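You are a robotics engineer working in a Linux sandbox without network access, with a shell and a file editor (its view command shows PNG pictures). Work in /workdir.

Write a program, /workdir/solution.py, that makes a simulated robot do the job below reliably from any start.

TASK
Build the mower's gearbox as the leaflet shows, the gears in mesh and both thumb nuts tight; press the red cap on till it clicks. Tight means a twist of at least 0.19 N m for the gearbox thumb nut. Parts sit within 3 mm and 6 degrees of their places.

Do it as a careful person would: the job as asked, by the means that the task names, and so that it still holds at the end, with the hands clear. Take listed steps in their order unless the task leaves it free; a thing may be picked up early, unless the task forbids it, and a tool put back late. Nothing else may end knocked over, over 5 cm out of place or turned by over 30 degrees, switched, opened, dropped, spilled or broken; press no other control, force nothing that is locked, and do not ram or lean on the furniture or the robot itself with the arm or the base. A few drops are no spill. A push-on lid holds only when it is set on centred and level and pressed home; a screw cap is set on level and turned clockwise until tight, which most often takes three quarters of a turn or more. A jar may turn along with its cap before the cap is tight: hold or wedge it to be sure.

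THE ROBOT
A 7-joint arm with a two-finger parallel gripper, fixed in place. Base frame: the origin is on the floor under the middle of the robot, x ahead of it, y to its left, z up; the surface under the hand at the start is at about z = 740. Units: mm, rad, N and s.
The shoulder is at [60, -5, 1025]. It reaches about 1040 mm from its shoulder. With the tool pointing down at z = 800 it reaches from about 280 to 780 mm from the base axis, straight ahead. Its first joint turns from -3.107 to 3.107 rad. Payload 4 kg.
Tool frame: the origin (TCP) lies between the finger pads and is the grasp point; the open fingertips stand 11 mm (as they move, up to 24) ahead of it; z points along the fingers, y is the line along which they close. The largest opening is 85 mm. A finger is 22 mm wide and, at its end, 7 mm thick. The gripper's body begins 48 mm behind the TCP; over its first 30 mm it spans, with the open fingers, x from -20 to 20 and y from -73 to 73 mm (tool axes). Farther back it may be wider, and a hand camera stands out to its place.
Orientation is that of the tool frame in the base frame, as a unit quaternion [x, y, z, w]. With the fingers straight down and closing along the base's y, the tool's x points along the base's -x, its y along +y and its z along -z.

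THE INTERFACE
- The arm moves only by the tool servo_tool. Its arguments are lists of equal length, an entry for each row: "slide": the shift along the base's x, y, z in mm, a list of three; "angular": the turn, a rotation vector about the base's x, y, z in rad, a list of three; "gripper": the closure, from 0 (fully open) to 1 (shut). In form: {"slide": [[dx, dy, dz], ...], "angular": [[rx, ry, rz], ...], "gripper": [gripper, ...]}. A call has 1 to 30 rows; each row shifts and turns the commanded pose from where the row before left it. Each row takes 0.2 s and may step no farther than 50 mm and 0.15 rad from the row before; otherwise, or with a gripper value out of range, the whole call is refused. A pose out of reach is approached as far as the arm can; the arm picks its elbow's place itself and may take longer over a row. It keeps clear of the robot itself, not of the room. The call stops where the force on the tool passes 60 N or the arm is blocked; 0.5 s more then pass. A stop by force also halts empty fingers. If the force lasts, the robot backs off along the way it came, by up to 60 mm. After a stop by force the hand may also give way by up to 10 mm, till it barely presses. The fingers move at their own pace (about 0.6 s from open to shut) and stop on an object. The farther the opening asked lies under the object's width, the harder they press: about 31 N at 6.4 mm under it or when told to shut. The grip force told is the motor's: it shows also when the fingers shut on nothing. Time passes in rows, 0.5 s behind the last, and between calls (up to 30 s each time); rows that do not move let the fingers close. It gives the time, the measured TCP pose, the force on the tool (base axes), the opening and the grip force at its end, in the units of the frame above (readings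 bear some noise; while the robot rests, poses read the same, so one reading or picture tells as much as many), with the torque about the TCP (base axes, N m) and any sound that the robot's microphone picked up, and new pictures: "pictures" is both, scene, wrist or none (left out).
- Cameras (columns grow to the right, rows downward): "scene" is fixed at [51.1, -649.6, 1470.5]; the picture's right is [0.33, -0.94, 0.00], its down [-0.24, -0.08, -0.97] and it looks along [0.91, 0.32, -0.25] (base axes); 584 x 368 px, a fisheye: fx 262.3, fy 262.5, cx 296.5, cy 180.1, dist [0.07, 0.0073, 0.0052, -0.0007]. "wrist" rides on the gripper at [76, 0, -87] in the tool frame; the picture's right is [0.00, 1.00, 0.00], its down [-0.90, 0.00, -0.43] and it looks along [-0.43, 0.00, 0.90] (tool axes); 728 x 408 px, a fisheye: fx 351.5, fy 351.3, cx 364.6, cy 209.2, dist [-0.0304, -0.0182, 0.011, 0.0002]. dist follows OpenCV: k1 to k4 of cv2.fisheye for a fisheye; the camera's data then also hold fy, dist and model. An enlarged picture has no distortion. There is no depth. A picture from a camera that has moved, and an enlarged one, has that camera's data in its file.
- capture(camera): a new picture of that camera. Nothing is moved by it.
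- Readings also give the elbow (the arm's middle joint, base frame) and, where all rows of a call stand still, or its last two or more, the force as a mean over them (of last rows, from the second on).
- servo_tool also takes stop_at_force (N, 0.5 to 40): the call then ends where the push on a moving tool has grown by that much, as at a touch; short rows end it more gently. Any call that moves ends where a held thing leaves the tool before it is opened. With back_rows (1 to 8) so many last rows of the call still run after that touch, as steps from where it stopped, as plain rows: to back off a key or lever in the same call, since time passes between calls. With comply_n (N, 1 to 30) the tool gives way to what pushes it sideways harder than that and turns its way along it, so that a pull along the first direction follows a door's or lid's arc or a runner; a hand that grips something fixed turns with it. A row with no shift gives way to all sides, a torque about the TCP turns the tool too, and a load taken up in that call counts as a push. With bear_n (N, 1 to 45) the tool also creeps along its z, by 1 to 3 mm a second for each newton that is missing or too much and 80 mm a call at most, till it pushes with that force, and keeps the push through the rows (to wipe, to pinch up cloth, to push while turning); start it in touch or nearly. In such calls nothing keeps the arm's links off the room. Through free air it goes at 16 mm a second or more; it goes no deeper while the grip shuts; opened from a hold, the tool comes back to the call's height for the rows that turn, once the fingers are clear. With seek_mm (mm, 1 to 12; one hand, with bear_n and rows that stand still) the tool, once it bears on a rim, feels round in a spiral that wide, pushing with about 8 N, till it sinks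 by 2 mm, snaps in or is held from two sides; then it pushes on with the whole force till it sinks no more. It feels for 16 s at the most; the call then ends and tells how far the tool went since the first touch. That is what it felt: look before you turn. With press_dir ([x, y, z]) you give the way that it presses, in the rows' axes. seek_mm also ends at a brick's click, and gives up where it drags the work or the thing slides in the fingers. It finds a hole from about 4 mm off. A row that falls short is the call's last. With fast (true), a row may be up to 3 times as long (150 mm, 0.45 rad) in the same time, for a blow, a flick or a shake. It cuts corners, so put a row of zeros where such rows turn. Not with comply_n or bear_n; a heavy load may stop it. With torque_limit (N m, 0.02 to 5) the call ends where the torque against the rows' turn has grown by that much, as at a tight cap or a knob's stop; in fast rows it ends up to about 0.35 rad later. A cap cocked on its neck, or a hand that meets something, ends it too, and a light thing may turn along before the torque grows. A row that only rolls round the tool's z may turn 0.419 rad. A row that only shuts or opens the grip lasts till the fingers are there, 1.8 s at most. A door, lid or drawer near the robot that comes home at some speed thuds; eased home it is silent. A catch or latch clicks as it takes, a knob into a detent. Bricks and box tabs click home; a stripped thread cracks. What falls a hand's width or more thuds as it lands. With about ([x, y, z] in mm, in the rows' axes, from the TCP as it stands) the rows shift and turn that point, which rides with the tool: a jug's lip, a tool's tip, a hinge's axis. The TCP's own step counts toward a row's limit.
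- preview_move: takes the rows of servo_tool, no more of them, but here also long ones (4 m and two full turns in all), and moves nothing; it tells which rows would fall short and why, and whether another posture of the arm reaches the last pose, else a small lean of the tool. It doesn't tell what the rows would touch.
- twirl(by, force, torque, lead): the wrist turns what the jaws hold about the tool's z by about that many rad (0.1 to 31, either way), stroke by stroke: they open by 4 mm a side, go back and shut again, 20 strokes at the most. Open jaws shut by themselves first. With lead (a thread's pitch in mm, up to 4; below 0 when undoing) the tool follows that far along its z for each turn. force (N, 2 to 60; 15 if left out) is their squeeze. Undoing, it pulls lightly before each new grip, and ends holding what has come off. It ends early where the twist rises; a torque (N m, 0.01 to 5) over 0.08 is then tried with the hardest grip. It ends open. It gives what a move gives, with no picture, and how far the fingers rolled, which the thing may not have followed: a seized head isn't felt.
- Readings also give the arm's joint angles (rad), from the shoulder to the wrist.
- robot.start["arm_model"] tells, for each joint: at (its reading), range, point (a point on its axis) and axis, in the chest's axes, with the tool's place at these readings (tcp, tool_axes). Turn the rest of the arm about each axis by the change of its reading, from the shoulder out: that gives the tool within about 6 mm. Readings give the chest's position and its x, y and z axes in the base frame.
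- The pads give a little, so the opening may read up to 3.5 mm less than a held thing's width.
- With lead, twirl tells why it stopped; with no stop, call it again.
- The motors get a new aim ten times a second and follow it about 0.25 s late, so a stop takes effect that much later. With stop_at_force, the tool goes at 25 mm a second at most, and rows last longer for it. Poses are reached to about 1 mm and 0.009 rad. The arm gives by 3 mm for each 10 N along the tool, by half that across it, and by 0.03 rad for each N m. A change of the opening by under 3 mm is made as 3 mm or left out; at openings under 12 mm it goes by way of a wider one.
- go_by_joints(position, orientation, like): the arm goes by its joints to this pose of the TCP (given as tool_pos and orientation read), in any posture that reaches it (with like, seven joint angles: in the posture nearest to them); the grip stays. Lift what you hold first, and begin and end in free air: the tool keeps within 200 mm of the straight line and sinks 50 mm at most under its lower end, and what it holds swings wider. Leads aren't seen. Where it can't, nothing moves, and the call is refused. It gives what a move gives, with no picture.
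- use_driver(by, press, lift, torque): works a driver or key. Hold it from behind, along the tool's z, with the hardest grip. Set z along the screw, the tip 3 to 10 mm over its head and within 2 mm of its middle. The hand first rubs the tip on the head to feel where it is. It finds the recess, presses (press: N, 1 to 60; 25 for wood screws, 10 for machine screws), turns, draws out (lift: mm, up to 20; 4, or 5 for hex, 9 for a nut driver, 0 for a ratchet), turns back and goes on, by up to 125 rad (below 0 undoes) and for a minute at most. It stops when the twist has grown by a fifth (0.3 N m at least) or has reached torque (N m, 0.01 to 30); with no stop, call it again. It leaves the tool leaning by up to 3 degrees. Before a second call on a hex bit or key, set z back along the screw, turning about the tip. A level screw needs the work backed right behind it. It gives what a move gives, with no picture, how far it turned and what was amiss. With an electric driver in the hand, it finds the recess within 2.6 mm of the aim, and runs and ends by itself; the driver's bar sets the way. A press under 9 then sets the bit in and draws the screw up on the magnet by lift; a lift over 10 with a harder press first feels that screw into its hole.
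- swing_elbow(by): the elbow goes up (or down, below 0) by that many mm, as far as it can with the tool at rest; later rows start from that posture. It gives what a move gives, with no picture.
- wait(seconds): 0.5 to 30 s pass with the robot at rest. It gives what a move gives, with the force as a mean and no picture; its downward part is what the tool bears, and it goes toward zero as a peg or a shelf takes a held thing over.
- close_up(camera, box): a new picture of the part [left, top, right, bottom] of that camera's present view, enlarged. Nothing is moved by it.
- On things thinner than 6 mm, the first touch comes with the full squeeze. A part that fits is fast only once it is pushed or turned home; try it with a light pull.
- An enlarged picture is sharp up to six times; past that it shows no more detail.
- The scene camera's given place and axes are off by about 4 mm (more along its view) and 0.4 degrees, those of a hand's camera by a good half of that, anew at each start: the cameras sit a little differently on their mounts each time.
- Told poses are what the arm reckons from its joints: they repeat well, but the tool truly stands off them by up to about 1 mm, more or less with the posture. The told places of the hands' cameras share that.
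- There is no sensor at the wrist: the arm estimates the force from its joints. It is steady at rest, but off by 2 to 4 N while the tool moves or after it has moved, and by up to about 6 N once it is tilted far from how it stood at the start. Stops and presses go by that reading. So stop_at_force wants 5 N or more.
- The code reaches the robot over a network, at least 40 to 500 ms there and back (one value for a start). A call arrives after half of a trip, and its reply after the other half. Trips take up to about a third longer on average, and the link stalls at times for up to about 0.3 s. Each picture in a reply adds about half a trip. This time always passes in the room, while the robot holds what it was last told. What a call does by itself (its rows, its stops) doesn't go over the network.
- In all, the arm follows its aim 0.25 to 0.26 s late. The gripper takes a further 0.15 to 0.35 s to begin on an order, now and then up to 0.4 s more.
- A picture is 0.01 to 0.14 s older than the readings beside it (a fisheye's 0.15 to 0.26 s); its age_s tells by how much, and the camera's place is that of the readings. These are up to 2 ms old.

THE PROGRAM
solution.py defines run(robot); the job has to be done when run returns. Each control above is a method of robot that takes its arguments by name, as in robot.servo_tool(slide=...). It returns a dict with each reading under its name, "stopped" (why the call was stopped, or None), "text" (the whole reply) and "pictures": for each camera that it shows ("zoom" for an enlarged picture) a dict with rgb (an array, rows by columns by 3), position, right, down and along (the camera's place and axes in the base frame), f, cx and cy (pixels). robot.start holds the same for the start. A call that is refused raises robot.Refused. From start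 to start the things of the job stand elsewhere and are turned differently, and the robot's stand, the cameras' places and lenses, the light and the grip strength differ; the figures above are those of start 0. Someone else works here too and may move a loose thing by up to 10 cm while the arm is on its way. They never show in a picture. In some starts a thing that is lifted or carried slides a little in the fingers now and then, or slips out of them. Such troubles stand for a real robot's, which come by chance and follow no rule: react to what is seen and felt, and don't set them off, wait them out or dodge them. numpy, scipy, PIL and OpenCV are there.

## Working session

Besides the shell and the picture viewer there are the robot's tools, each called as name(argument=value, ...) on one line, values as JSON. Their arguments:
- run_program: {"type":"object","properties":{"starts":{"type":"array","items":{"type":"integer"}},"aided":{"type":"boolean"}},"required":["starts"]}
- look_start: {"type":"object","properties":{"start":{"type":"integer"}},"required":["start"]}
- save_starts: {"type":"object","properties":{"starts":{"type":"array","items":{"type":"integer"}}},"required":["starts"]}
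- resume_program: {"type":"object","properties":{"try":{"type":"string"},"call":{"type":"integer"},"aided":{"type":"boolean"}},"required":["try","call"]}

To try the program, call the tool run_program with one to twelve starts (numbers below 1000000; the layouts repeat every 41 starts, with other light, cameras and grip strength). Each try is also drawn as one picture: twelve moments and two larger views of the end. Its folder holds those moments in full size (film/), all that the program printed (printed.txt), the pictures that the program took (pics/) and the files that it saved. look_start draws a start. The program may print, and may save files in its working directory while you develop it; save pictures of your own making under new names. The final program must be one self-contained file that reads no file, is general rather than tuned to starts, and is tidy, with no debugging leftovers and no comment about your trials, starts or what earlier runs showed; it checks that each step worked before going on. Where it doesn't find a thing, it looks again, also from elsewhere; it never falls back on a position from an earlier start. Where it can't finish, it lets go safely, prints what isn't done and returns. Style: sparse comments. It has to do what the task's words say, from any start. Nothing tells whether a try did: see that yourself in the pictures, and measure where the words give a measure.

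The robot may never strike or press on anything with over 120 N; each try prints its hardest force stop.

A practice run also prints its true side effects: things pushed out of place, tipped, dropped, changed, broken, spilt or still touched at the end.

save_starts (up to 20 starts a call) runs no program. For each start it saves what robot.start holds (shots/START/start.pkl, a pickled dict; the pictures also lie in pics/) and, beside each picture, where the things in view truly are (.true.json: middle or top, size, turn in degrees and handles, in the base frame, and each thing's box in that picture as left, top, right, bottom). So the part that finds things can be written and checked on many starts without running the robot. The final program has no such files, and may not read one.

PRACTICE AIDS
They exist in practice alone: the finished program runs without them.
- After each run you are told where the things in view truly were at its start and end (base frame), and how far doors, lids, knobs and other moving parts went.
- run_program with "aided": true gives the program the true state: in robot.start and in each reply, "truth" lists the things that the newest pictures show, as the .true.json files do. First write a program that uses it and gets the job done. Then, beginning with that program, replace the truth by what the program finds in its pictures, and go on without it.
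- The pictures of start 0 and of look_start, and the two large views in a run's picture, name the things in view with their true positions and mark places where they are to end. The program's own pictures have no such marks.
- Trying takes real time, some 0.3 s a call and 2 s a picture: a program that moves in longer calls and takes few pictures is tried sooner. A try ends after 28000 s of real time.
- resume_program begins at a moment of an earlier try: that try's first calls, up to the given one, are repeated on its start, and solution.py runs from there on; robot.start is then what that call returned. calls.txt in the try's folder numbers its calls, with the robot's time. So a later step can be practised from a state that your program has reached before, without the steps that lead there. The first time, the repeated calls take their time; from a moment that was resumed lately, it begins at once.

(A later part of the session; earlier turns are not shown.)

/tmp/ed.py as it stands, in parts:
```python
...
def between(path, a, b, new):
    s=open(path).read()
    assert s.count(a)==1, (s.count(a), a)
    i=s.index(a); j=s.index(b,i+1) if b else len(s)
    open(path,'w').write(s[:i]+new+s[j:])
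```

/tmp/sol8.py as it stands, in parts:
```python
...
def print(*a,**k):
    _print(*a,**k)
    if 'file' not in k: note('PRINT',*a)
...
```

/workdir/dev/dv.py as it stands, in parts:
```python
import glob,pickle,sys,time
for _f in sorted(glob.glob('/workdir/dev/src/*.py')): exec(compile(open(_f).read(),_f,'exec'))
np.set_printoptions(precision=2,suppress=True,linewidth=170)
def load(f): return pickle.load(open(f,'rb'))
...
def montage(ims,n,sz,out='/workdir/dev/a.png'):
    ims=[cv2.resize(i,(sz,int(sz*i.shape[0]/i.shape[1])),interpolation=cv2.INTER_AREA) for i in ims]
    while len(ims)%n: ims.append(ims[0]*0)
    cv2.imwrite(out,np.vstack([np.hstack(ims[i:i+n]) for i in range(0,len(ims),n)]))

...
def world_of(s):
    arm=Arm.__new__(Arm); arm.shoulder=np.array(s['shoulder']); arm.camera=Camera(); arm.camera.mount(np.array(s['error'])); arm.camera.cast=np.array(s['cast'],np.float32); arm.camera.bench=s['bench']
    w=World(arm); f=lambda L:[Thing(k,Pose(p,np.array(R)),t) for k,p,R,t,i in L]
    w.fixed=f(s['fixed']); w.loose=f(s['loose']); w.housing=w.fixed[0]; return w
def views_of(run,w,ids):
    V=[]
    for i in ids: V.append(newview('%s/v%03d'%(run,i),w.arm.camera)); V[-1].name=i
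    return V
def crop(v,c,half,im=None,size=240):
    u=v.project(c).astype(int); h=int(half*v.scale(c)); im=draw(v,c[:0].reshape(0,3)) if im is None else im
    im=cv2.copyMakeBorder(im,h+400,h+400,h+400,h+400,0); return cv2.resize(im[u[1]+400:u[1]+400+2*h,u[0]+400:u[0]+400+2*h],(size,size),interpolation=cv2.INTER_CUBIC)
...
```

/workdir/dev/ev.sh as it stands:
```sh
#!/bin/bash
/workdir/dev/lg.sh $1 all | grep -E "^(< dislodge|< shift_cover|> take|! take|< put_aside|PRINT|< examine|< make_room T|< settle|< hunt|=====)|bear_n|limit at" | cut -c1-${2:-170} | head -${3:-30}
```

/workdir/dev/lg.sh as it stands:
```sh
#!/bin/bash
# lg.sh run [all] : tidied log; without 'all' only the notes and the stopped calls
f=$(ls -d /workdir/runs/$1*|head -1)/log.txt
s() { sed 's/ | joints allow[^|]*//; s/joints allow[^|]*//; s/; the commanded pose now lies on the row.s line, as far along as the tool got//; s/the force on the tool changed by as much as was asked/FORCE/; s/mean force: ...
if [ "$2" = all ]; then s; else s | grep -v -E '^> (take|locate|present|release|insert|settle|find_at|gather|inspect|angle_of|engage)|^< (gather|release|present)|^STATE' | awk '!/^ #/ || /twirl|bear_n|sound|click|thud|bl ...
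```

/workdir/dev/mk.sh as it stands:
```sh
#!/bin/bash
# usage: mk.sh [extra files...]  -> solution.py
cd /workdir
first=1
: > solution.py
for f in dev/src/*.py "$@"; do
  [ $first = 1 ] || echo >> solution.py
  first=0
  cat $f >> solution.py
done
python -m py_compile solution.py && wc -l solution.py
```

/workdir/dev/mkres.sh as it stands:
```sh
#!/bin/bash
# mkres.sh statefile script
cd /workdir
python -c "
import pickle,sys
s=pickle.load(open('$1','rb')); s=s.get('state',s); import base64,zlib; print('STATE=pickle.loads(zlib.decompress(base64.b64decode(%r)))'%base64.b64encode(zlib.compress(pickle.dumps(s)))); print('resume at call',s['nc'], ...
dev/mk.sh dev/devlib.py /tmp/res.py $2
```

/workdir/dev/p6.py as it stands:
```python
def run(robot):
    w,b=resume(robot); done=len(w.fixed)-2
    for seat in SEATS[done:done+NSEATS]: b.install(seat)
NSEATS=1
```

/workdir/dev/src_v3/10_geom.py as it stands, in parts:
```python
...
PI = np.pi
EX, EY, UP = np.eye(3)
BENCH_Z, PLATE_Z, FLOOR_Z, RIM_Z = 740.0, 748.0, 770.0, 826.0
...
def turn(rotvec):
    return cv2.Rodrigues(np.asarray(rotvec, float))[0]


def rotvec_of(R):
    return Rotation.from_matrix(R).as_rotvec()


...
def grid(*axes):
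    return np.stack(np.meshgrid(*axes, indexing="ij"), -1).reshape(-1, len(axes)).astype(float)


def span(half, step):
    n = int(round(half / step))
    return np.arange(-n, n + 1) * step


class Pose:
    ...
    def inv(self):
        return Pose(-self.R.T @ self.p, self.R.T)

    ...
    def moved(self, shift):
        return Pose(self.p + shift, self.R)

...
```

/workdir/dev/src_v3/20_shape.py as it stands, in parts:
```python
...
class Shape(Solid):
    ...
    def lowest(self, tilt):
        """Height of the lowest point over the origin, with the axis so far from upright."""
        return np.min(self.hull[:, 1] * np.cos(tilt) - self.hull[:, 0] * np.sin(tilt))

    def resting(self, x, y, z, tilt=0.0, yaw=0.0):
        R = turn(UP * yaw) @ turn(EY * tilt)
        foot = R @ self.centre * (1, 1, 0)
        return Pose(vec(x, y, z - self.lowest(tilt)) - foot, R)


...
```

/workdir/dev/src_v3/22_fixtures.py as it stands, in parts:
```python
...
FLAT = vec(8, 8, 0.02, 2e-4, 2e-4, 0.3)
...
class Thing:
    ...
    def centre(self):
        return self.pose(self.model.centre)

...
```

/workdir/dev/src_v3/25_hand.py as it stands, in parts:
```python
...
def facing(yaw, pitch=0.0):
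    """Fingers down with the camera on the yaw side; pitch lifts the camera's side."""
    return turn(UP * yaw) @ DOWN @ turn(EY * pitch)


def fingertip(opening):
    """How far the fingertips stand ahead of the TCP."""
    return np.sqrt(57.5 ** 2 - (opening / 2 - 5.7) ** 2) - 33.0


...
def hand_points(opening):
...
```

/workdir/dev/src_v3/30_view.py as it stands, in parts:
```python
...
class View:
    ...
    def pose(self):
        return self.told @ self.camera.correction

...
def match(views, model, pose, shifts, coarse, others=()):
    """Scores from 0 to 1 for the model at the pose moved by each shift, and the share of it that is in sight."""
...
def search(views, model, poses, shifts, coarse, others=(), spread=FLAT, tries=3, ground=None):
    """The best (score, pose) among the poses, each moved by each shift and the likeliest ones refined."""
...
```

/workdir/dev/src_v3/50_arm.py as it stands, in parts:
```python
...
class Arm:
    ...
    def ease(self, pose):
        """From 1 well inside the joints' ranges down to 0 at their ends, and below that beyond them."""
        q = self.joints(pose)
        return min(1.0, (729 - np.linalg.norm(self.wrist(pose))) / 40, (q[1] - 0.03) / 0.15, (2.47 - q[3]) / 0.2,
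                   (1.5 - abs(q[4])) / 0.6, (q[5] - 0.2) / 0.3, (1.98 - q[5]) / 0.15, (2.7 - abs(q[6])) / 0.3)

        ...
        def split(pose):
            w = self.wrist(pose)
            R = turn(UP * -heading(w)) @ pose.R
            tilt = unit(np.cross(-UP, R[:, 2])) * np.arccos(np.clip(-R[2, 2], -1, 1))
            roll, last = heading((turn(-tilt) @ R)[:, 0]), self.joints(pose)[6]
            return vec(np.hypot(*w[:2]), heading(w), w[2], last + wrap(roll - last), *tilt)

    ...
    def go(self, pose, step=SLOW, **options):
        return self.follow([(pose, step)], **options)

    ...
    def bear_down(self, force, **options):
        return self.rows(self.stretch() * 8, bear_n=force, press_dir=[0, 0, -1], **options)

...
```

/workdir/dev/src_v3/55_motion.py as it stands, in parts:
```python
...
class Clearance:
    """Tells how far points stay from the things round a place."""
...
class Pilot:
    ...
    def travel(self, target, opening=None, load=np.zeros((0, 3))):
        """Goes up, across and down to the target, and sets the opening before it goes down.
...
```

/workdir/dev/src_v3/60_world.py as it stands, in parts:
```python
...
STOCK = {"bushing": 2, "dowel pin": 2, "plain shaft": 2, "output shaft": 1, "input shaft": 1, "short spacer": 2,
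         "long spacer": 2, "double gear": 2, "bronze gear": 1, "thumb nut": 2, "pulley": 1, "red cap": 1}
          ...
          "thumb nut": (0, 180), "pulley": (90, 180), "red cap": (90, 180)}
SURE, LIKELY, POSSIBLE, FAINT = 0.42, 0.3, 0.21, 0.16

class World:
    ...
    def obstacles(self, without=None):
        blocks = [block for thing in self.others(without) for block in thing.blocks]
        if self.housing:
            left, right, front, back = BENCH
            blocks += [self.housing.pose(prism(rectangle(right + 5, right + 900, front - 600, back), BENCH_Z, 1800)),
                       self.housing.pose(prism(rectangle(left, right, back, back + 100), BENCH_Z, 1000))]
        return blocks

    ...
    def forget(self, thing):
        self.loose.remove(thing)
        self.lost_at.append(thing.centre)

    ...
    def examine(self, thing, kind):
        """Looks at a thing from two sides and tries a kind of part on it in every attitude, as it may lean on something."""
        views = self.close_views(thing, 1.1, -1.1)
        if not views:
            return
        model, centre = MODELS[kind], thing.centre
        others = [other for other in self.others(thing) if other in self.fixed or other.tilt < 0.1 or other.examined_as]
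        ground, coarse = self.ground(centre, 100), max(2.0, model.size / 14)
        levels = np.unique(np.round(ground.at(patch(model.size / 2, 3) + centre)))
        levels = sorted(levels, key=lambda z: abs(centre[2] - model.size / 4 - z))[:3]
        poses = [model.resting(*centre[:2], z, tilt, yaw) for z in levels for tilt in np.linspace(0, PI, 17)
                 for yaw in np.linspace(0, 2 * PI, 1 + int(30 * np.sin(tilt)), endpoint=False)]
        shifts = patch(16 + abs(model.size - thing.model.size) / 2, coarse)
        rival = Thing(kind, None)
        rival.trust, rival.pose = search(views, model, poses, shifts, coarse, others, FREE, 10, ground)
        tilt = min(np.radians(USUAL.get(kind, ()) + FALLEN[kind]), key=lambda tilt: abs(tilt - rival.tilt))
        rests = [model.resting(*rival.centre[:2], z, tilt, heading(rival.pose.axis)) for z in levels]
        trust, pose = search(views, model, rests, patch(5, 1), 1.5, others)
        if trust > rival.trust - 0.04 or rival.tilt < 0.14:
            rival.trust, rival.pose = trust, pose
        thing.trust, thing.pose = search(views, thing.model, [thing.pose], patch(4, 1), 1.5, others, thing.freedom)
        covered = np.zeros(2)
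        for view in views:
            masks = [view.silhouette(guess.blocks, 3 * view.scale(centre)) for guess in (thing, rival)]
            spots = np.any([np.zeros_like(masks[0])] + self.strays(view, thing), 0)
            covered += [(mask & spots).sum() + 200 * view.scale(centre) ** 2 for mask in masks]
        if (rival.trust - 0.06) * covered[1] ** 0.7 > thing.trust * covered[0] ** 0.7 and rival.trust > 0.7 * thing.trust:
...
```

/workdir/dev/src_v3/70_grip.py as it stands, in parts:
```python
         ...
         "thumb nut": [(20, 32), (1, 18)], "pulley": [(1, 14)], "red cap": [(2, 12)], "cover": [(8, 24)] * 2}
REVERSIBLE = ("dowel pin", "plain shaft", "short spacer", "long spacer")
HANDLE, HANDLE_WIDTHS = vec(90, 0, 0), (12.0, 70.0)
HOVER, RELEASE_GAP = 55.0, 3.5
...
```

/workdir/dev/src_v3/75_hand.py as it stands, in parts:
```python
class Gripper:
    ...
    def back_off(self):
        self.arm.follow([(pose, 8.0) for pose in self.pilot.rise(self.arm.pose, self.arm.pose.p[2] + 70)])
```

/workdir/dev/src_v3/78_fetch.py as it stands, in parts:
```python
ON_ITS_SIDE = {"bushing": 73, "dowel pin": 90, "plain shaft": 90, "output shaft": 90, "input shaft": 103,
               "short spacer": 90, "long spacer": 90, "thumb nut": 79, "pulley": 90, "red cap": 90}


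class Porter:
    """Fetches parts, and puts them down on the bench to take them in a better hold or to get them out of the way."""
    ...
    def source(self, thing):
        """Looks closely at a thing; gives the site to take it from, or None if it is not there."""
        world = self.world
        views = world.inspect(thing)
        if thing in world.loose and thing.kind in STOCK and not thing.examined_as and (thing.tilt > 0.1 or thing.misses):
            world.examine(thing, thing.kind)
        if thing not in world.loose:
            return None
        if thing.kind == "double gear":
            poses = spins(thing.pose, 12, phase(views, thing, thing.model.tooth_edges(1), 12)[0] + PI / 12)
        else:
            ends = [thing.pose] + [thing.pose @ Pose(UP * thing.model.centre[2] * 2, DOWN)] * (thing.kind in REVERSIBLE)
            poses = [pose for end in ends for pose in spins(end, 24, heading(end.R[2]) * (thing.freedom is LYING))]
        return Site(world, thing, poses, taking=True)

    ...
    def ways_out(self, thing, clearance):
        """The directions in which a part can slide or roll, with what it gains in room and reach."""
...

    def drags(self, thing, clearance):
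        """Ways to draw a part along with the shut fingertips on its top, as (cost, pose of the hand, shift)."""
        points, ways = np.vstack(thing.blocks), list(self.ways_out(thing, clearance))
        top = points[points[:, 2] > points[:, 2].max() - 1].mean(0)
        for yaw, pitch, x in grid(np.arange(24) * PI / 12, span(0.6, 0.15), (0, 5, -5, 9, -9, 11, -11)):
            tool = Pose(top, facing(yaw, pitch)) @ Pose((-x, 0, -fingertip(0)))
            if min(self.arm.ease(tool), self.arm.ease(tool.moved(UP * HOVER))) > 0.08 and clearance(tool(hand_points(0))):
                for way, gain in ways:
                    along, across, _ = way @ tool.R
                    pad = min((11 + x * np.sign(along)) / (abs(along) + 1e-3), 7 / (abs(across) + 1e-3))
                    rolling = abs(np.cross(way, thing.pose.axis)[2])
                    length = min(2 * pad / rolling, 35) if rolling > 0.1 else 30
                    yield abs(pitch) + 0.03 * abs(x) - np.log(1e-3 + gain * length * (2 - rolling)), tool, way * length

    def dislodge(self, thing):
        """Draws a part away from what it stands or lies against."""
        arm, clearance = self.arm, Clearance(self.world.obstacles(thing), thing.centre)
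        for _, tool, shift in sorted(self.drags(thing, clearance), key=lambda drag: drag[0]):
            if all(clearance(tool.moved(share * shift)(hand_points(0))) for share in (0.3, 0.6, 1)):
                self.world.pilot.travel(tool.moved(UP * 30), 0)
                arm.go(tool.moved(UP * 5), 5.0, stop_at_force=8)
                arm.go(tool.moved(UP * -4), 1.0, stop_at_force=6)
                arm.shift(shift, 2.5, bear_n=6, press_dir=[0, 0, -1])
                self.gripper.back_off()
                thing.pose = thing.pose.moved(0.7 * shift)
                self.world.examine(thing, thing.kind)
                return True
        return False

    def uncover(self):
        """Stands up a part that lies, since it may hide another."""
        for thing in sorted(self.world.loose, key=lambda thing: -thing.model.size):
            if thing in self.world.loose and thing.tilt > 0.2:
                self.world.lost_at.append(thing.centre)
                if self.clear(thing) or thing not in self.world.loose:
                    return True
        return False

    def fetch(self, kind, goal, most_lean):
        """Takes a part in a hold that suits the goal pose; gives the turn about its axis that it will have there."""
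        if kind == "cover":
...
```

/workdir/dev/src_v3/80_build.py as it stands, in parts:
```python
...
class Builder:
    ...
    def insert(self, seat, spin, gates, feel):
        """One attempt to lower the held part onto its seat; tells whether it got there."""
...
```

```bash
cd /workdir && python - <<'EOF'
import sys; sys.path.insert(0,'/workdir/dev'); from ed import *
F='dev/src/78_fetch.py'
between(F,'    def drags(self','    def uncover','''    def drags(self, thing, clearance):
        """Ways to draw a part along with one fingertip on its top, as (cost, pose of the hand, shift)."""
        points, ways = np.vstack(thing.blocks), list(self.ways_out(thing, clearance))
        top = points[points[:, 2] > points[:, 2].max() - 1].mean(0)
        for yaw, pitch, roll in grid(np.arange(24) * PI / 12, span(0.45, 0.15), span(0.45, 0.15)):
            R, tilt = facing(yaw, pitch) @ turn(EX * roll), np.hypot(pitch, roll)
            if tilt > 0.5 or min(self.arm.ease(Pose(top + UP * z, R)) for z in (20, 20 + HOVER)) < 0.1:
                continue
            hand = hand_points(DRAG_OPENING) @ R.T
            cost = 2 * tilt + sum(np.linalg.norm(rotvec_of(R @ tried.T)) < 0.4 for tried in thing.misses)
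            for x, y, side in grid((0, 5, -5, 8, -8, 10, -10), (0, 2.5, -2.5), (1, -1)):
                tool = Pose(top + UP * 3 * tilt - R @ (x, y + side * (DRAG_OPENING / 2 + 3.5), fingertip(DRAG_OPENING)), R)
                margin = min(clearance(hand + tool.p), 4)
                for way, gain in ways if margin else ():
                    along, across, ahead = way @ R
                    pad = min((11 + x * np.sign(along)) / (abs(along) + 1e-3), (3.5 + y * np.sign(across)) / (abs(across) + 1e-3))
                    rolling = abs(np.cross(way, thing.pose.axis)[2])
                    length = min(2 * pad / rolling, 35) if rolling > 0.1 else 25
                    yield (cost + 0.03 * abs(x) + 0.1 * abs(y) + 0.5 / margin - ahead - np.log(gain * length * (2 - rolling)),
                           tool, way * length)

    def dislodge(self, thing):
        """Draws a part away from what it stands or lies against."""
        arm, world = self.arm, self.world
        clearance = Clearance(world.obstacles(thing), thing.centre)
        for _, tool, shift in sorted(self.drags(thing, clearance), key=lambda drag: drag[0]):
            if all(clearance(tool.moved(share * shift)(hand_points(DRAG_OPENING))) for share in (0.25, 0.5, 0.75, 1)):
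                thing.misses.append(tool.R)
                world.pilot.travel(tool.moved(UP * 30), DRAG_OPENING)
                arm.go(tool.moved(UP * 2), 4.0, stop_at_force=8)
                arm.bear_down(6)
                arm.shift(shift, 2.5, stop_at_force=15)
                self.gripper.back_off()
                thing.pose = thing.pose.moved(0.4 * shift)
                world.examine(thing, thing.kind)
                if thing in world.loose and thing.trust < SURE:
                    world.forget(thing)
                return True
        return False

''')
sub(F,'''"pulley": 90, "red cap": 90}
''','''"pulley": 90, "red cap": 90}
DRAG_OPENING = 60
''')
sub(F,'''        if thing not in world.loose:
            return None
''','''        if thing not in world.loose:
            return None
        height = thing.pose.p[2] + thing.model.lowest(thing.tilt) - BENCH_Z if thing.kind in STOCK else 0
        thing.pose = thing.pose.moved(UP * -height * (abs(height) < 1.5))
''')
sub('dev/src/70_grip.py','''REVERSIBLE = ("dowel pin", "plain shaft", "short spacer", "long spacer")
''','')
W='dev/src/60_world.py'
sub(W,'''SURE, LIKELY''','''REVERSIBLE = ("dowel pin", "plain shaft", "short spacer", "long spacer")
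SURE, LIKELY''')
sub(W,'''        poses = [model.resting(*centre[:2], z, tilt, yaw) for z in levels for tilt in np.linspace(0, PI, 17)
''','''        tilts = np.linspace(0, PI, 17)[:9 if kind in REVERSIBLE else None]
        poses = [model.resting(*centre[:2], z, tilt, yaw) for z in levels for tilt in tilts
''')
sub(W,'''        if trust > rival.trust - 0.04 or rival.tilt < 0.14:''','''        if trust > rival.trust - 0.04 or rival.freedom is FLAT:''')
EOF
sed -n '/def lowest/,/^$/p' dev/src/20_shape.py
cat > dev/t9.py <<'EOF'
from dv import *
s=load('/workdir/runs/031_start22/state_02.pkl'); w=world_of(s); H=w.housing.pose; P=Porter(w,None)
th=min(w.loose,key=lambda t:np.linalg.norm(H.inv(t.centre)-(55,-62,762))); m=th.model
for uv,tilt,z in (((55.2,-62.8),0,748),((54.5,-60.7),0,748),((25,-60.7),0,748),((180,60.7),0,748),((100,-60.5),90,748),((120,61),90,748),((127,-78.2),90,740),((127,78.2),90,740),((-50,17),0,748)):
    th.pose=m.resting(*H((*uv,0))[:2],z,np.radians(tilt),H.yaw)
    t=time.time(); cl=Clearance(w.obstacles(th),th.centre); D=sorted(P.drags(th,cl),key=lambda d:d[0]); out=None
    for c,tool,shift in D:
        if all(cl(tool.moved(k*shift)(hand_points(DRAG_OPENING))) for k in (.25,.5,.75,1)):
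            out=(round(c,2),'z',H.R.T@tool.R[:,2],'y',H.R.T@tool.R[:,1],'top in tool',tool.inv(th.pose(UP*28) if not tilt else th.centre+4*UP),(H.R.T@shift)[:2]); break
    print(uv,tilt,len(D),'%.0fs'%(time.time()-t),*(out or ['NONE']))
EOF
cd dev && python t9.py
```

```text
    def lowest(self, tilt):
        """Height of the lowest point over the origin, with the axis so far from upright."""
        return np.min(self.hull[:, 1] * np.cos(tilt) - self.hull[:, 0] * np.sin(tilt))

(55.2, -62.8) 0 1176 3s -6.31 z [ 0.    0.15 -0.99] y [ 1. -0.  0.] top in tool [ 7.93 33.5  19.56] [ 12.48 -21.66]
(54.5, -60.7) 0 480 3s -6.02 z [-0.15  0.15 -0.98] y [0.02 0.99 0.15] top in tool [  9.9  -31.09  19.74] [ 12.48 -21.66]
(25, -60.7) 0 384 3s -6.2 z [ 0.    0.15 -0.99] y [ 1. -0.  0.] top in tool [  9.93 -33.5   19.56] [-12.52 -21.64]
(180, 60.7) 0 329 3s -5.73 z [ 0.15 -0.15 -0.98] y [ 0.02  0.99 -0.15] top in tool [-9.9  31.09 19.74] [-17.66  17.7 ]
(100, -60.5) 90 374 3s -4.98 z [ 0.3   0.28 -0.91] y [ 0.96 -0.09  0.28] top in tool [  9.7  -33.78  20.03] [27.48 -7.4 ]
(120, 61) 90 1507 3s -5.62 z [-0.   -0.3  -0.96] y [ 0.    0.96 -0.3 ] top in tool [ 0.   33.69 19.72] [-25.27  14.62]
(127, -78.2) 90 10062 3s -6.43 z [ 0.07  0.13 -0.99] y [ 0.87 -0.5   0.  ] top in tool [ -0.03 -33.5   19.29] [-23.06 -23.01]
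(127, 78.2) 90 55 3s -4.01 z [-0.43  0.   -0.9 ] y [-0.9   0.    0.43] top in tool [ 10.   -33.97  20.09] [-6.9   3.99]
(-50, 17) 0 5056 4s -6.09 z [ 0.  0. -1.] y [0. 1. 0.] top in tool [-10.    31.    19.11] [-17.66  17.7 ]
```

```bash
cd /workdir && sed 's/NSEATS=1/NSEATS=2/' dev/p6.py > dev/p8.py && dev/mkres.sh runs/031_start22/state_02.pkl dev/p8.py
```

```text
2468 solution.pyresume at call 174
```

resume_program(try="031_start22", call=174, aided=true)

```text
start 22: the program ran to its end; ended at 824 s after 181 calls; force stops 0; side effects: none; picture: runs/032_start22/film.png
truly, at the start (base frame, mm): bronze bushing middle [321.0, 507.0, 751.0], turned -10.0 degrees; plain shaft middle [575.0, 120.0, 788.0], turned -34.0 degrees; dowel pin middle [412.0, 306.0, 762.0], turned 106.0 degrees; bronze bushing middle [120.0, 633.0, 751.0], turned 18.0 degrees; plain shaft middle [610.0, 95.0, 788.0], turned -34.0 degrees; dowel pin middle [772.0, 74.0, 754.0], turned -124.0 degrees; short spacer middle [219.0, 425.0, 744.0], turned -67.0 degrees; double gear middle [158.0, 535.0, 752.0], turned -32.0 degrees; long spacer middle [431.0, 670.0, 751.0], turned 105.0 degrees; long spacer middle [32.0, 510.0, 751.0], turned -36.0 degrees; double gear middle [76.0, 442.0, 752.0], turned -38.0 degrees; short spacer middle [350.0, 627.0, 744.0], turned 169.0 degrees; input shaft middle [610.0, -108.0, 794.0], turned -39.0 degrees; output shaft middle [739.0, 173.0, 780.0], turned -49.0 degrees; bronze gear middle [511.0, -3.0, 749.0], turned -132.0 degrees; gearbox cover middle [315.0, 225.0, 752.0], turned -58.0 degrees
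truly, at the end (base frame, mm): bronze bushing middle [417.0, 389.0, 767.0], turned -101.0 degrees; plain shaft middle [575.0, 120.0, 788.0], turned -34.0 degrees; dowel pin middle [357.0, 286.0, 744.0], turned 30.0 degrees; bronze bushing middle [545.0, 262.0, 767.0], turned 19.0 degrees; plain shaft middle [610.0, 95.0, 788.0], turned -34.0 degrees; dowel pin middle [598.0, 294.0, 829.0], turned 136.0 degrees; short spacer middle [219.0, 425.0, 744.0], turned -67.0 degrees; double gear middle [158.0, 535.0, 752.0], turned -32.0 degrees; long spacer middle [431.0, 670.0, 751.0], turned 105.0 degrees; long spacer middle [32.0, 510.0, 751.0], turned -36.0 degrees; double gear middle [76.0, 442.0, 752.0], turned -38.0 degrees; short spacer middle [350.0, 627.0, 744.0], turned 169.0 degrees; input shaft middle [610.0, -108.0, 794.0], turned -39.0 degrees; output shaft middle [739.0, 173.0, 780.0], turned -49.0 degrees; bronze gear middle [511.0, -3.0, 749.0], turned -132.0 degrees; gearbox cover middle [315.0, 225.0, 752.0], turned -58.0 degrees
Trouble: the fingers did not close on the dowel pin as they should.
```

```bash
cd /workdir && dev/ev.sh 032 160 40 | grep -v "hunt"; dev/lg.sh 032 all | grep -A9 "^> dislodge" | cut -c1-170 | head -24
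```

```text
===== 2 dowel pin t 411.7
< put_aside False <dowel pin [ 55.2 -62.4 762. ] tilt 0 trust 0.56> true [ 55.2 -62.8 762. ] tilt 0 z [748.0, 776.0] yaw 151 16s
< shift_cover False 0s
 #185 t459 8 rows [0. 0. 0.] [0. 0. 0.] g0.29 {'bear_n': 6, 'press_dir': [0, 0, -1]} -> [ 76.4 -32.2 793. ] F [0.7, 1.6, 5.8] w 60.8 1.8 
< examine None <dowel pin [ 64.2 -62. 754.5] tilt 65 trust 0.32> true [ 30.4 -115.8 744. ] tilt 90 z [739.0, 749.0] yaw 75 13s
< dislodge True <dowel pin [ 64.2 -62. 754.5] tilt 65 trust 0.32> true [ 30.4 -115.8 744. ] tilt 90 z [739.0, 749.0] yaw 75 25s
> take <dowel pin [473.1 28.2 754. ] tilt 0 trust 0.76> <plan 0.73 lean -5 x 0 holdcost 0.33 open 24>
 #233 t568 8 rows [0. 0. 0.] [0. 0. 0.] g1.00 {'bear_n': 8, 'press_dir': [0, 0, -1], 'seek_mm': 3} -> [ 42.4 -64. 852.6] F [2.5, 0.2, 3.6] w 8.1 42.2 | the tool
< settle True 1s
===== 3 dowel pin t 573.8
< examine None <dowel pin [ 62. -108.5 748.4] tilt 78 trust 0.60> true [ 61.5 -113. 744. ] tilt 90 z [739.0, 749.0] yaw 89 7s
< examine None <dowel pin [ 29.4 -115.5 743.9] tilt 90 trust 0.52> true [ 30.4 -115.8 744. ] tilt 90 z [739.0, 749.0] yaw 75 7s
> take <dowel pin [ 60.4 -109.9 748.3] tilt 78 trust 0.48> <plan 2.36 lean 100 x 4 holdcost 0.67 open 13>
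! take Lost('the fingers did not close on the dowel pin as they should')
PRINT Trouble: the fingers did not close on the dowel pin as they should.
< examine None <dowel pin [ 60.7 -103.5 742.7] tilt 88 trust 0.57> true [ 60.8 -103.8 744. ] tilt 90 z [738.0, 749.0] yaw -91 9s
< put_aside False <dowel pin [ 29.5 -115.7 744. ] tilt 90 trust 0.40> true [ 30.4 -115.8 744. ] tilt 90 z [739.0, 749.0] yaw 75 3s
< make_room True <dowel pin [ 30.3 -113.8 744. ] tilt 90 trust 0.54> true [ 30.4 -115.8 744. ] tilt 90 z [739.0, 749.0] yaw 75 3s
< put_aside False <dowel pin [ 28.4 -113.3 744.1] tilt 90 trust 0.41> true [ 30.4 -115.8 744. ] tilt 90 z [739.0, 749.0] yaw 75 3s
< examine None <dowel pin [ 61.1 -102.8 743.9] tilt 90 trust 0.56> true [ 60.8 -103.8 744. ] tilt 90 z [738.0, 749.0] yaw -91 7s
> take <dowel pin [ 61.1 -102.8 744. ] tilt 90 trust 0.56> <plan 2.34 lean 0 x -5 holdcost 1.39 open 33>
< put_aside True <dowel pin [-160. -20. 744.] tilt 90 trust 0.56> true [-156.2 -23.7 773. ] tilt 90 z [767.0, 779.0] yaw -54 17s
< make_room True <dowel pin [ 29.8 -115.4 744.1] tilt 90 trust 0.47> true [ 30.4 -115.8 744. ] tilt 90 z [739.0, 749.0] yaw 75 27s
< examine None <dowel pin [-157.9 -23.4 743.3] tilt 90 trust 0.66> true [-157.6 -23.7 744. ] tilt 90 z [738.0, 749.0] yaw -54 7s
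> take <dowel pin [-158.4 -23.1 744.1] tilt 90 trust 0.68> <plan 3.58 lean 42 x -7 holdcost 1.59 open 24>
< settle True 1s
> dislodge <dowel pin [ 55.2 -62.4 762. ] tilt 0 trust 0.56>
 #181 t450 8 rows [ 35.2 -15.1 45.4] [-0. 0.5 30.8] g0.00 -> [ 75.9 -33.5 893.3] F [0.7, 1.7, -1.0] w 85.2 0.1 
 #182 t452 3 rows [0. 0. 0.] [0. 0. 0.] g0.29 -> [ 75.9 -33.7 893.3] F [0.6, 1.6, -0.9] w 60.5 0.1 
 #183 t454 8 rows [ 0.4 0. -69.4] [-0.1 -0.2 -0.1] g0.29 -> [ 76.6 -33.8 824. ] F [0.6, 1.5, -0.1] w 60.5 0.0 
 #184 t457 8 rows [ 0. 0.6 -28.1] [0.3 0.1 0. ] g0.29 {'stop_at_force': 8} -> [ 76. -32.3 795.6] F [0.4, 0.4, 0.5] w 60.5 0.0 
 #185 t459 8 rows [0. 0. 0.] [0. 0. 0.] g0.29 {'bear_n': 6, 'press_dir': [0, 0, -1]} -> [ 76.4 -32.2 793. ] F [0.7, 1.6, 5.8] w 60.8 1.8 
 #186 t462 10 rows [ -6.5 -24.1 0. ] [0. 0. 0.] g0.29 {'stop_at_force': 15} -> [ 88.9 -54.1 790.3] F [0.5, -0.2, 0.7] w 60.5 0.0 
 #187 t464 9 rows [ 0. 0. 70.] [0. 0. 0.] g0.29 -> [ 89. -53.7 860.3] F [0.3, -0.7, -1.1] w 60.5 0.1 
> examine <dowel pin [ 60.1 -71.1 762. ] tilt 0 trust 0.56> dowel pin
 #188 t471 30 rows [-24.6 7.1 33.4] [ -6.6 -27.3 202.5] g0.29 -> [ 65.7 -66.8 893.7] F [1.0, 1.0, 0.6] w 60.5 0.3 
```

```bash
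cd /workdir && dev/lg.sh 032 all | awk '/^> take <dowel pin \[473/,/===== 3/' | tail -32 | cut -c1-250
```

```text
 #223 t546 12 rows [ -0.4 0.3 -23.5] [-0. 0.2 -0.1] g1.00 {'stop_at_force': 12} -> [ 33.7 -60.3 866.6] F [1.7, -0.5, 0.9] w 8.1 42.6 | stopped in row 7: FORCE
 @ lower to 807.0: height 826.6 off [0. 0.8] rot [-0.2 0.3 0.2]
 #224 t547 wait {'seconds': 0.5} -> [ 33.6 -61.2 866.8] F [1.7, 0.3, 1.1] w 8.1 43.0 
 #225 look v051 [ 40. -60. 841.]
 sight [-0.7 0.7 0.4] [0. 0.2 0. ] score 0.40 <dowel pin [ 39. -61.7 840.2] tilt 0 trust 0.76> true [ 42.5 -61.4 840. ] tilt 14 z [825.0, 855.0] yaw -122
< insert False 8s
 #226 t549 4 rows [0. 0. 9.8] [ 0. 0. -0.] g1.00 -> [ 33.4 -60.9 876.7] F [1.3, 1.3, 1.0] w 8.1 43.3 
> insert dowel pin 0.00 []
> present dowel pin 0.00
 #227 t551 swing_elbow {'by': 150} -> [ 34.1 -61. 876. ] F [2.6, 1.4, 1.6] w 8.1 43.3 out of reach, approached as far as the arm can: row 1
 #228 t552 2 rows [0.8 0. 5.6] [ 0.2 0. -0.2] g1.00 -> [ 35. -60.2 881.6] F [2.0, 0.3, -0.5] w 8.1 43.0 
 #229 t554 4 rows [-0.4 0.1 -0. ] [-0.2 -0.4 0.3] g1.00 -> [ 34.8 -60.3 881.9] F [2.4, 0.4, 0.6] w 8.1 42.7 
 #230 look v052 [ 40. -61. 816.]
 sight [-0.5 -0.5 0.9] [ 0. -0.1 0. ] score 0.49 <dowel pin [ 40. -60.1 854.3] tilt 0 trust 0.76> true [ 43.2 -60.7 855. ] tilt 14 z [840.0, 870.0] yaw -122
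< present [<P [ 40.3 -60.9 815. ]> v052] 3s
 #231 t556 3 rows [ -0.3 -0.6 -10.3] [-0.2 0.3 -0.1] g1.00 {'stop_at_force': 10} -> [ 34.9 -61.4 871.7] F [2.6, -0.2, 1.1] w 8.1 42.7 
 #232 t558 12 rows [ 0.4 0.2 -23.1] [ 0.2 -0. -0.2] g1.00 {'stop_at_force': 12} -> [ 34.4 -61.2 866.7] F [0.9, 1.5, 0.8] w 8.1 43.1 | stopped in row 8: FORCE
 @ lower to 807.0: height 825.1 off [-0.7 0.2] rot [-0.1 0.1 0.2]
 #233 t568 8 rows [0. 0. 0.] [0. 0. 0.] g1.00 {'bear_n': 8, 'press_dir': [0, 0, -1], 'seek_mm': 3} -> [ 42.4 -64. 852.6] F [2.5, 0.2, 3.6] w 8.1 42.2 | the tool went since the first touch: [3.6, -8.0, -14.0] | stopped in row 8: it sank and bears agai
< insert True 11s
> release
 #234 t570 3 rows [0. 0. 0.] [0. 0. 0.] g0.80 -> [ 42.4 -64. 852.6] F [2.5, 1.4, 2.1] w 16.8 0.1 
< release <dowel pin [ 48.6 -63.9 825.2] tilt 2 trust 0.76> 1s
 #235 t572 9 rows [ 0. 0. 70.] [0. 0. 0.] g0.80 -> [ 42.6 -64.1 923. ] F [2.1, 1.3, -1.1] w 16.8 0.3 
> settle dowel pin 0.16
> find_at dowel pin 0.16 True
 #236 t574 wait {'seconds': 0.5} -> [ 42.8 -64.2 922.3] F [2.1, 1.3, -1.2] w 16.8 0.0 
 #237 look v053 [ 40. -61. 829.]
< find_at <dowel pin [ 41.7 -61.1 826.6] tilt 0 trust 0.30> 1s
< settle True 1s
STATE 03 call 237
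===== 3 dowel pin t 573.8
```

```bash
cd /workdir && dev/lg.sh 032 all | awk '/^> take <dowel pin \[473/,/===== 3/' | head -30 | cut -c1-230; cat > dev/t10.py <<'EOF'
from dv import *
run='/workdir/runs/032_start22'; s=load(run+'/state_03.pkl'); w=world_of(s); H=w.housing.pose
V=views_of(run,w,[48,49,50,51,52,53]); ims=[]
for v in V:
    c=H((40,-61,832)) if v.name>=50 else H((473,28,754))
    if v.name in (50,52): c=H((40,-61,845))
    ims.append(crop(v,c,35,size=330))
montage(ims,3,330)
EOF
cd dev && python t10.py
```

```text
> take <dowel pin [473.1 28.2 754. ] tilt 0 trust 0.76> <plan 0.73 lean -5 x 0 holdcost 0.33 open 24>
 #206 t514 swing_elbow {'by': 150} -> [492.8 29. 840.4] F [0.3, 0.1, 1.6] w 85.2 0.0 out of reach, approached as far as the arm can: row 1
 #207 t518 20 rows [-16.2 13.4 -3.5] [ 19.1 -5.4 -136.5] g0.00 -> [472.1 26.3 836.5] F [2.1, 1.3, -0.5] w 85.2 0.1 
 #208 t521 3 rows [0. 0. 0.] [0. 0. 0.] g0.72 -> [471.7 26.6 836.6] F [1.7, 1.3, 0.0] w 23.7 0.1 
 #209 t522 4 rows [0.4 0.2 0.3] [ 0. 0. -0.3] g0.72 -> [471.7 26.6 836.6] F [1.7, 1.3, -0.1] w 23.7 0.0 
 #210 look v048 [473. 28. 754.]
> locate <dowel pin [473.1 28.2 754. ] tilt 0 trust 0.76> [v048]
< locate None <dowel pin [473.6 27.8 754. ] tilt 0 trust 0.76> true [473.9 27.3 754. ] tilt 0 z [740.0, 768.0] yaw -79 0s
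 #211 t524 1 rows [ 0.5 -0.4 -7.7] [ 0. 0. -0.2] g0.72 -> [472.4 27.8 830. ] F [0.7, 1.4, 0.9] w 23.7 0.1 
 #212 t527 10 rows [ -0.8 -0.8 -48.1] [-0. -0.1 0.3] g0.72 {'stop_at_force': 8} -> [472.1 25.6 781.1] F [2.8, 0.4, 0.3] w 23.7 0.2 
 #213 t528 wait {'seconds': 0.5} -> [472.4 25.7 781.8] F [2.8, 0.4, 0.3] w 23.7 0.1 
 #214 look v049 [474. 28. 754.]
> locate <dowel pin [473.6 27.8 754. ] tilt 0 trust 0.76> [v049]
< locate None <dowel pin [473.6 28.1 754. ] tilt 0 trust 0.76> true [473.9 27.3 754. ] tilt 0 z [740.0, 768.0] yaw -79 0s
 #215 t530 1 rows [ 0.6 0.7 -0.1] [ 0. -0.2 -0.2] g0.72 {'stop_at_force': 8} -> [472.6 26.5 781.2] F [1.2, -0.1, -0.7] w 23.7 0.0 
 #216 t532 3 rows [0. 0. 0.] [0. 0. 0.] g1.00 -> [473. 26.6 782.1] F [0.9, 0.2, 1.6] w 8.1 43.3 
 #217 t533 5 rows [ 0. 0. 25.] [-0. -0. -0.] g1.00 -> [472.6 26.7 806.4] F [0.5, 1.2, 0.1] w 8.1 42.4 
< take None <dowel pin [473.5 27.8 753.8] tilt 0 trust 0.76> true [473.9 27.3 754. ] tilt 0 z [740.0, 768.0] yaw -79 8s
< fetch 0.00 63s
> insert dowel pin 0.00 []
> present dowel pin 0.00
 #218 t538 21 rows [-369.2 244.8 105. ] [ -0.6 0.3 -44.7] g1.00 -> [ 38. -61.9 911.1] F [0.0, -0.1, 0.1] w 8.1 42.8 
 #219 t540 swing_elbow {'by': 150} -> [ 38.3 -61.6 910.8] F [0.3, 0.6, -0.4] w 8.1 43.0 out of reach, approached as far as the arm can: row 1
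 #220 t541 6 rows [ 0.6 0.5 -28.4] [-0.1 -0.1 -0.3] g1.00 -> [ 38.4 -60.4 882.4] F [0.9, -1.0, -0.7] w 8.1 42.4 
 #221 look v050 [ 40. -60. 816.]
 sight [-0.1 -0.3 -0.5] [ 0. -14.3 0. ] score 0.48 <dowel pin [ 37.9 -60.1 855.8] tilt 14 trust 0.76> true [ 40.4 -60.7 855. ] tilt 1 z [841.0, 869.0] yaw -124
< present [<P [ 40.1 -60.8 815. ]> v050] 5s
 #222 t544 3 rows [ -3.5 2.5 -12.4] [-10. -9.8 0.1] g1.00 {'stop_at_force': 10} -> [ 34.6 -61. 870.5] F [2.7, -1.2, 0.4] w 8.1 42.8 
 #223 t546 12 rows [ -0.4 0.3 -23.5] [-0. 0.2 -0.1] g1.00 {'stop_at_force': 12} -> [ 33.7 -60.3 866.6] F [1.7, -0.5, 0.9] w 8.1 42.6 | stopped in row 7: FORCE
 @ lower to 807.0: height 826.6 off [0. 0.8] rot [-0.2 0.3 0.2]
```

View /workdir/dev/a.png

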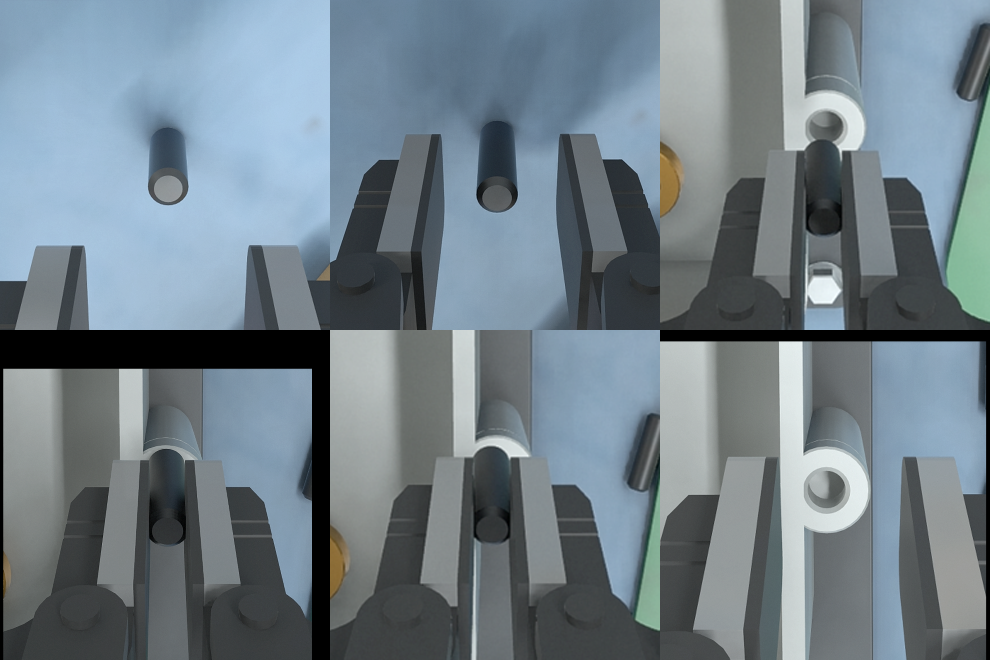

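```bash
cd /workdir && cat > dev/t11.py <<'EOF'
import glob,re,numpy as np,collections
S=collections.defaultdict(list); F=collections.defaultdict(list)
num=r'(-?[\d.]+)'
for f in sorted(glob.glob('/workdir/runs/0[23]*/log.txt')):
    run=f.split('/')[-2]; last=None
    for l in open(f):
        m=re.search(r'look (v\d+)',l)
        if m: last=m[1]
        m=re.match(r'\s*sight \[(.*?)\] \[(.*?)\] score (\S+) <(.*?) \[(.*?)\] tilt (\d+) trust \S+ true \[(.*?)\] tilt (\d+)',l)
        if m:
            a=lambda s:np.array(s.split(),float)
            if np.linalg.norm(a(m[5])-a(m[7]))<30: S[m[4]].append((run,last,a(m[1]),a(m[2])[1],int(m[6]),int(m[8]),a(m[5])-a(m[7])))
        m=re.match(r'< find_at <(.*?) \[(.*?)\] tilt (\d+) trust (\S+)>',l)
        if m: F[m[1]].append(float(m[4]))
for k,L in S.items():
    print(k,len(L),'| big:',[(r[0],r[1],r[3],r[4],r[5],r[2][2]) for r in L if abs(r[3])>3.5 or abs(r[4]-r[5])>3 or abs(r[2][2])>3.5][:9])
print()
for k,L in F.items(): print(k,len(L),np.percentile(L,[0,5,25,50,100]).round(2))
EOF
python dev/t11.py | sed 's/np.float64//g; s/[()]//g; s/_start/s/g' | tr -d "'" | cut -c1-420; sed -n '/^def match/,/^def phase/p' dev/src/30_view.py
```

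```text
bushing 58 | big: []
dowel pin 90 | big: [021s10, v046, 5.3, 5, 1, 0.1, 021s14, v072, -5.3, 5, 1, -0.5, 023s6, v190, -5.2, 85, 91, 0.4, 026s6, v060, -14.3, 104, 88, 2.3, 026s6, v066, -0.2, 0, 179, 0.3, 029s7, v157, 9.1, 9, 2, -1.0, 029s7, v158, 14.4, 14, 11, 1.0, 029s7, v159, -14.5, 14, 25, -0.4, 031s22, v248, -0.3, 0, 179, 0.1]
plain shaft 53 | big: [022s9, v051, -5.3, 5, 0, 6.5, 022s9, v052, 5.5, 5, 5, 13.4]
output shaft 26 | big: [022s9, v148, -2.2, 93, 92, 3.6]
input shaft 30 | big: []
short spacer 51 | big: []
long spacer 51 | big: []
double gear 52 | big: [021s14, v121, -1.6, 1, 1, 6.6]
bronze gear 25 | big: []
cover 27 | big: [031s19, v120, 0.0, 0, 0, 3.8]
thumb nut 15 | big: []
pulley 13 | big: [022s9, v144, 0.5, 1, 1, 4.7]

bushing 56 [0.76 0.78 0.81 0.81 0.85]
dowel pin 59 [0.3  0.37 0.44 0.47 0.66]
plain shaft 50 [0.7  0.78 0.81 0.83 0.88]
output shaft 24 [0.6  0.6  0.65 0.66 0.78]
input shaft 24 [0.75 0.76 0.83 0.86 0.97]
short spacer 48 [0.35 0.37 0.39 0.42 0.69]
long spacer 48 [0.62 0.7  0.75 0.77 0.81]
double gear 48 [0.62 0.64 0.72 0.77 0.87]
bronze gear 24 [0.61 0.65 0.68 0.7  0.86]
cover 23 [0.57 0.57 0.6  0.62 0.65]
thumb nut 75 [0.32 0.35 0.4  0.45 0.57]
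pulley 21 [0.62 0.65 0.69 0.71 0.75]
red cap 21 [0.76 0.77 0.77 0.78 0.82]
def match(views, model, pose, shifts, coarse, others=()):
    """Scores from 0 to 1 for the model at the pose moved by each shift, and the share of it that is in sight."""
    sums, counts, whole = np.zeros((2, len(shifts))), np.zeros((2, 1)), 0
    moves = (shifts - shifts.mean(0)).astype(np.float32)
    pose = pose.moved(shifts.mean(0))
    for view in views:
        if not view.inside(view.project(pose(model.centre)), -model.size / 3 * view.scale(pose.p + model.centre)):
            continue
        camera = view.pose
        P, T, S, colour = model.marks(pose.inv(camera.p))
        whole = max(whole, len(P))
        points = pose(np.vstack([P, S]))
        show = view.shows(points, others)
        q = ((points[show] - camera.p) @ camera.R).astype(np.float32) + (moves @ camera.R.astype(np.float32))[:, None]
        uv = q[..., :2] * (np.float32(view.f) / np.maximum(q[..., 2:], 1)) + view.middle.astype(np.float32)
        inside, n = view.inside(uv), show[:len(P)].sum()
        _, normal = view.trace(points[show][:n], T[show[:len(P)]] @ pose.R.T)
        doubled = np.c_[normal[:, 0] ** 2 - normal[:, 1] ** 2, 2 * normal[:, 0] * normal[:, 1]].astype(np.float32)
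        field = view.field(view.pixels(uv[:, :n]), 0.5 * coarse * view.scale(pose(model.centre)))
        sums[0] += np.einsum("ijk,jk,ij->i", field, doubled, inside[:, :n])
        sums[1] += np.sum(view.likeness[view.pixels(uv[:, n:], 2), colour[show[len(P):]]] * inside[:, n:], 1) / 255
        counts += [[n], [show.sum() - n]]
    edges, colours = sums / (counts + [[0.1 * whole + 1], [1]])
    return np.maximum(edges, 0) * (0.3 + 0.7 * colours) / model.clarity, counts[0, 0] / max(whole, 1)


def visible_edges(model, others=(), step=None):
    def edges(view, pose):
        P, T = model.edges(pose.inv(view.eye), step or max(model.size / 90, 0.8))
        show = view.shows(pose(P), others)
        return P[show], T[show]
    return edges


def refine(views, model, pose, spread, reach, others=()):
    """The pose fitted to the pictures from up to reach mm away; spread is in mm and rad, in the base's axes."""
    centre = pose(model.centre)
    pixels = reach * max(view.scale(centre) for view in views)
    reaches = np.geomspace(max(pixels, 3.0), 2.0, 4 + (pixels > 12) + (pixels > 24))

    def place(x):
        return pose.turned(x[3:], centre).moved(x[:3])

    return place(fit(views, visible_edges(model, others), place, np.zeros(6), spread, reaches)[0])


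def score(views, model, pose, others=()):
    coarse = max(0.8, min(np.linalg.norm(view.eye - pose(model.centre)) for view in views) / 280)
    value, in_sight = match(views, model, pose, np.zeros((1, 3)), coarse, others)
    return value[0], in_sight


def search(views, model, poses, shifts, coarse, others=(), spread=FLAT, tries=3, ground=None):
    """The best (score, pose) among the poses, each moved by each shift and the likeliest ones refined."""
    rough = []
    for pose in poses:
        free = shifts[ground.clears(pose(model.kernel), shifts)] if ground else shifts
        if len(free):
            values, _ = match(views, model, pose, free, coarse, others)
            rough.append((values.max(), pose.moved(free[values.argmax()])))
    rough.sort(key=lambda r: -r[0])
    fine = [refine(views, model, pose, spread, 1.5 * coarse, others) for value, pose in rough[:tries] if value > 0.08]
    return max([(score(views, model, pose, others)[0], pose) for pose in fine], key=lambda r: r[0], default=(0.0, poses[0]))


def phase(views, thing, lines, count, others=()):
```

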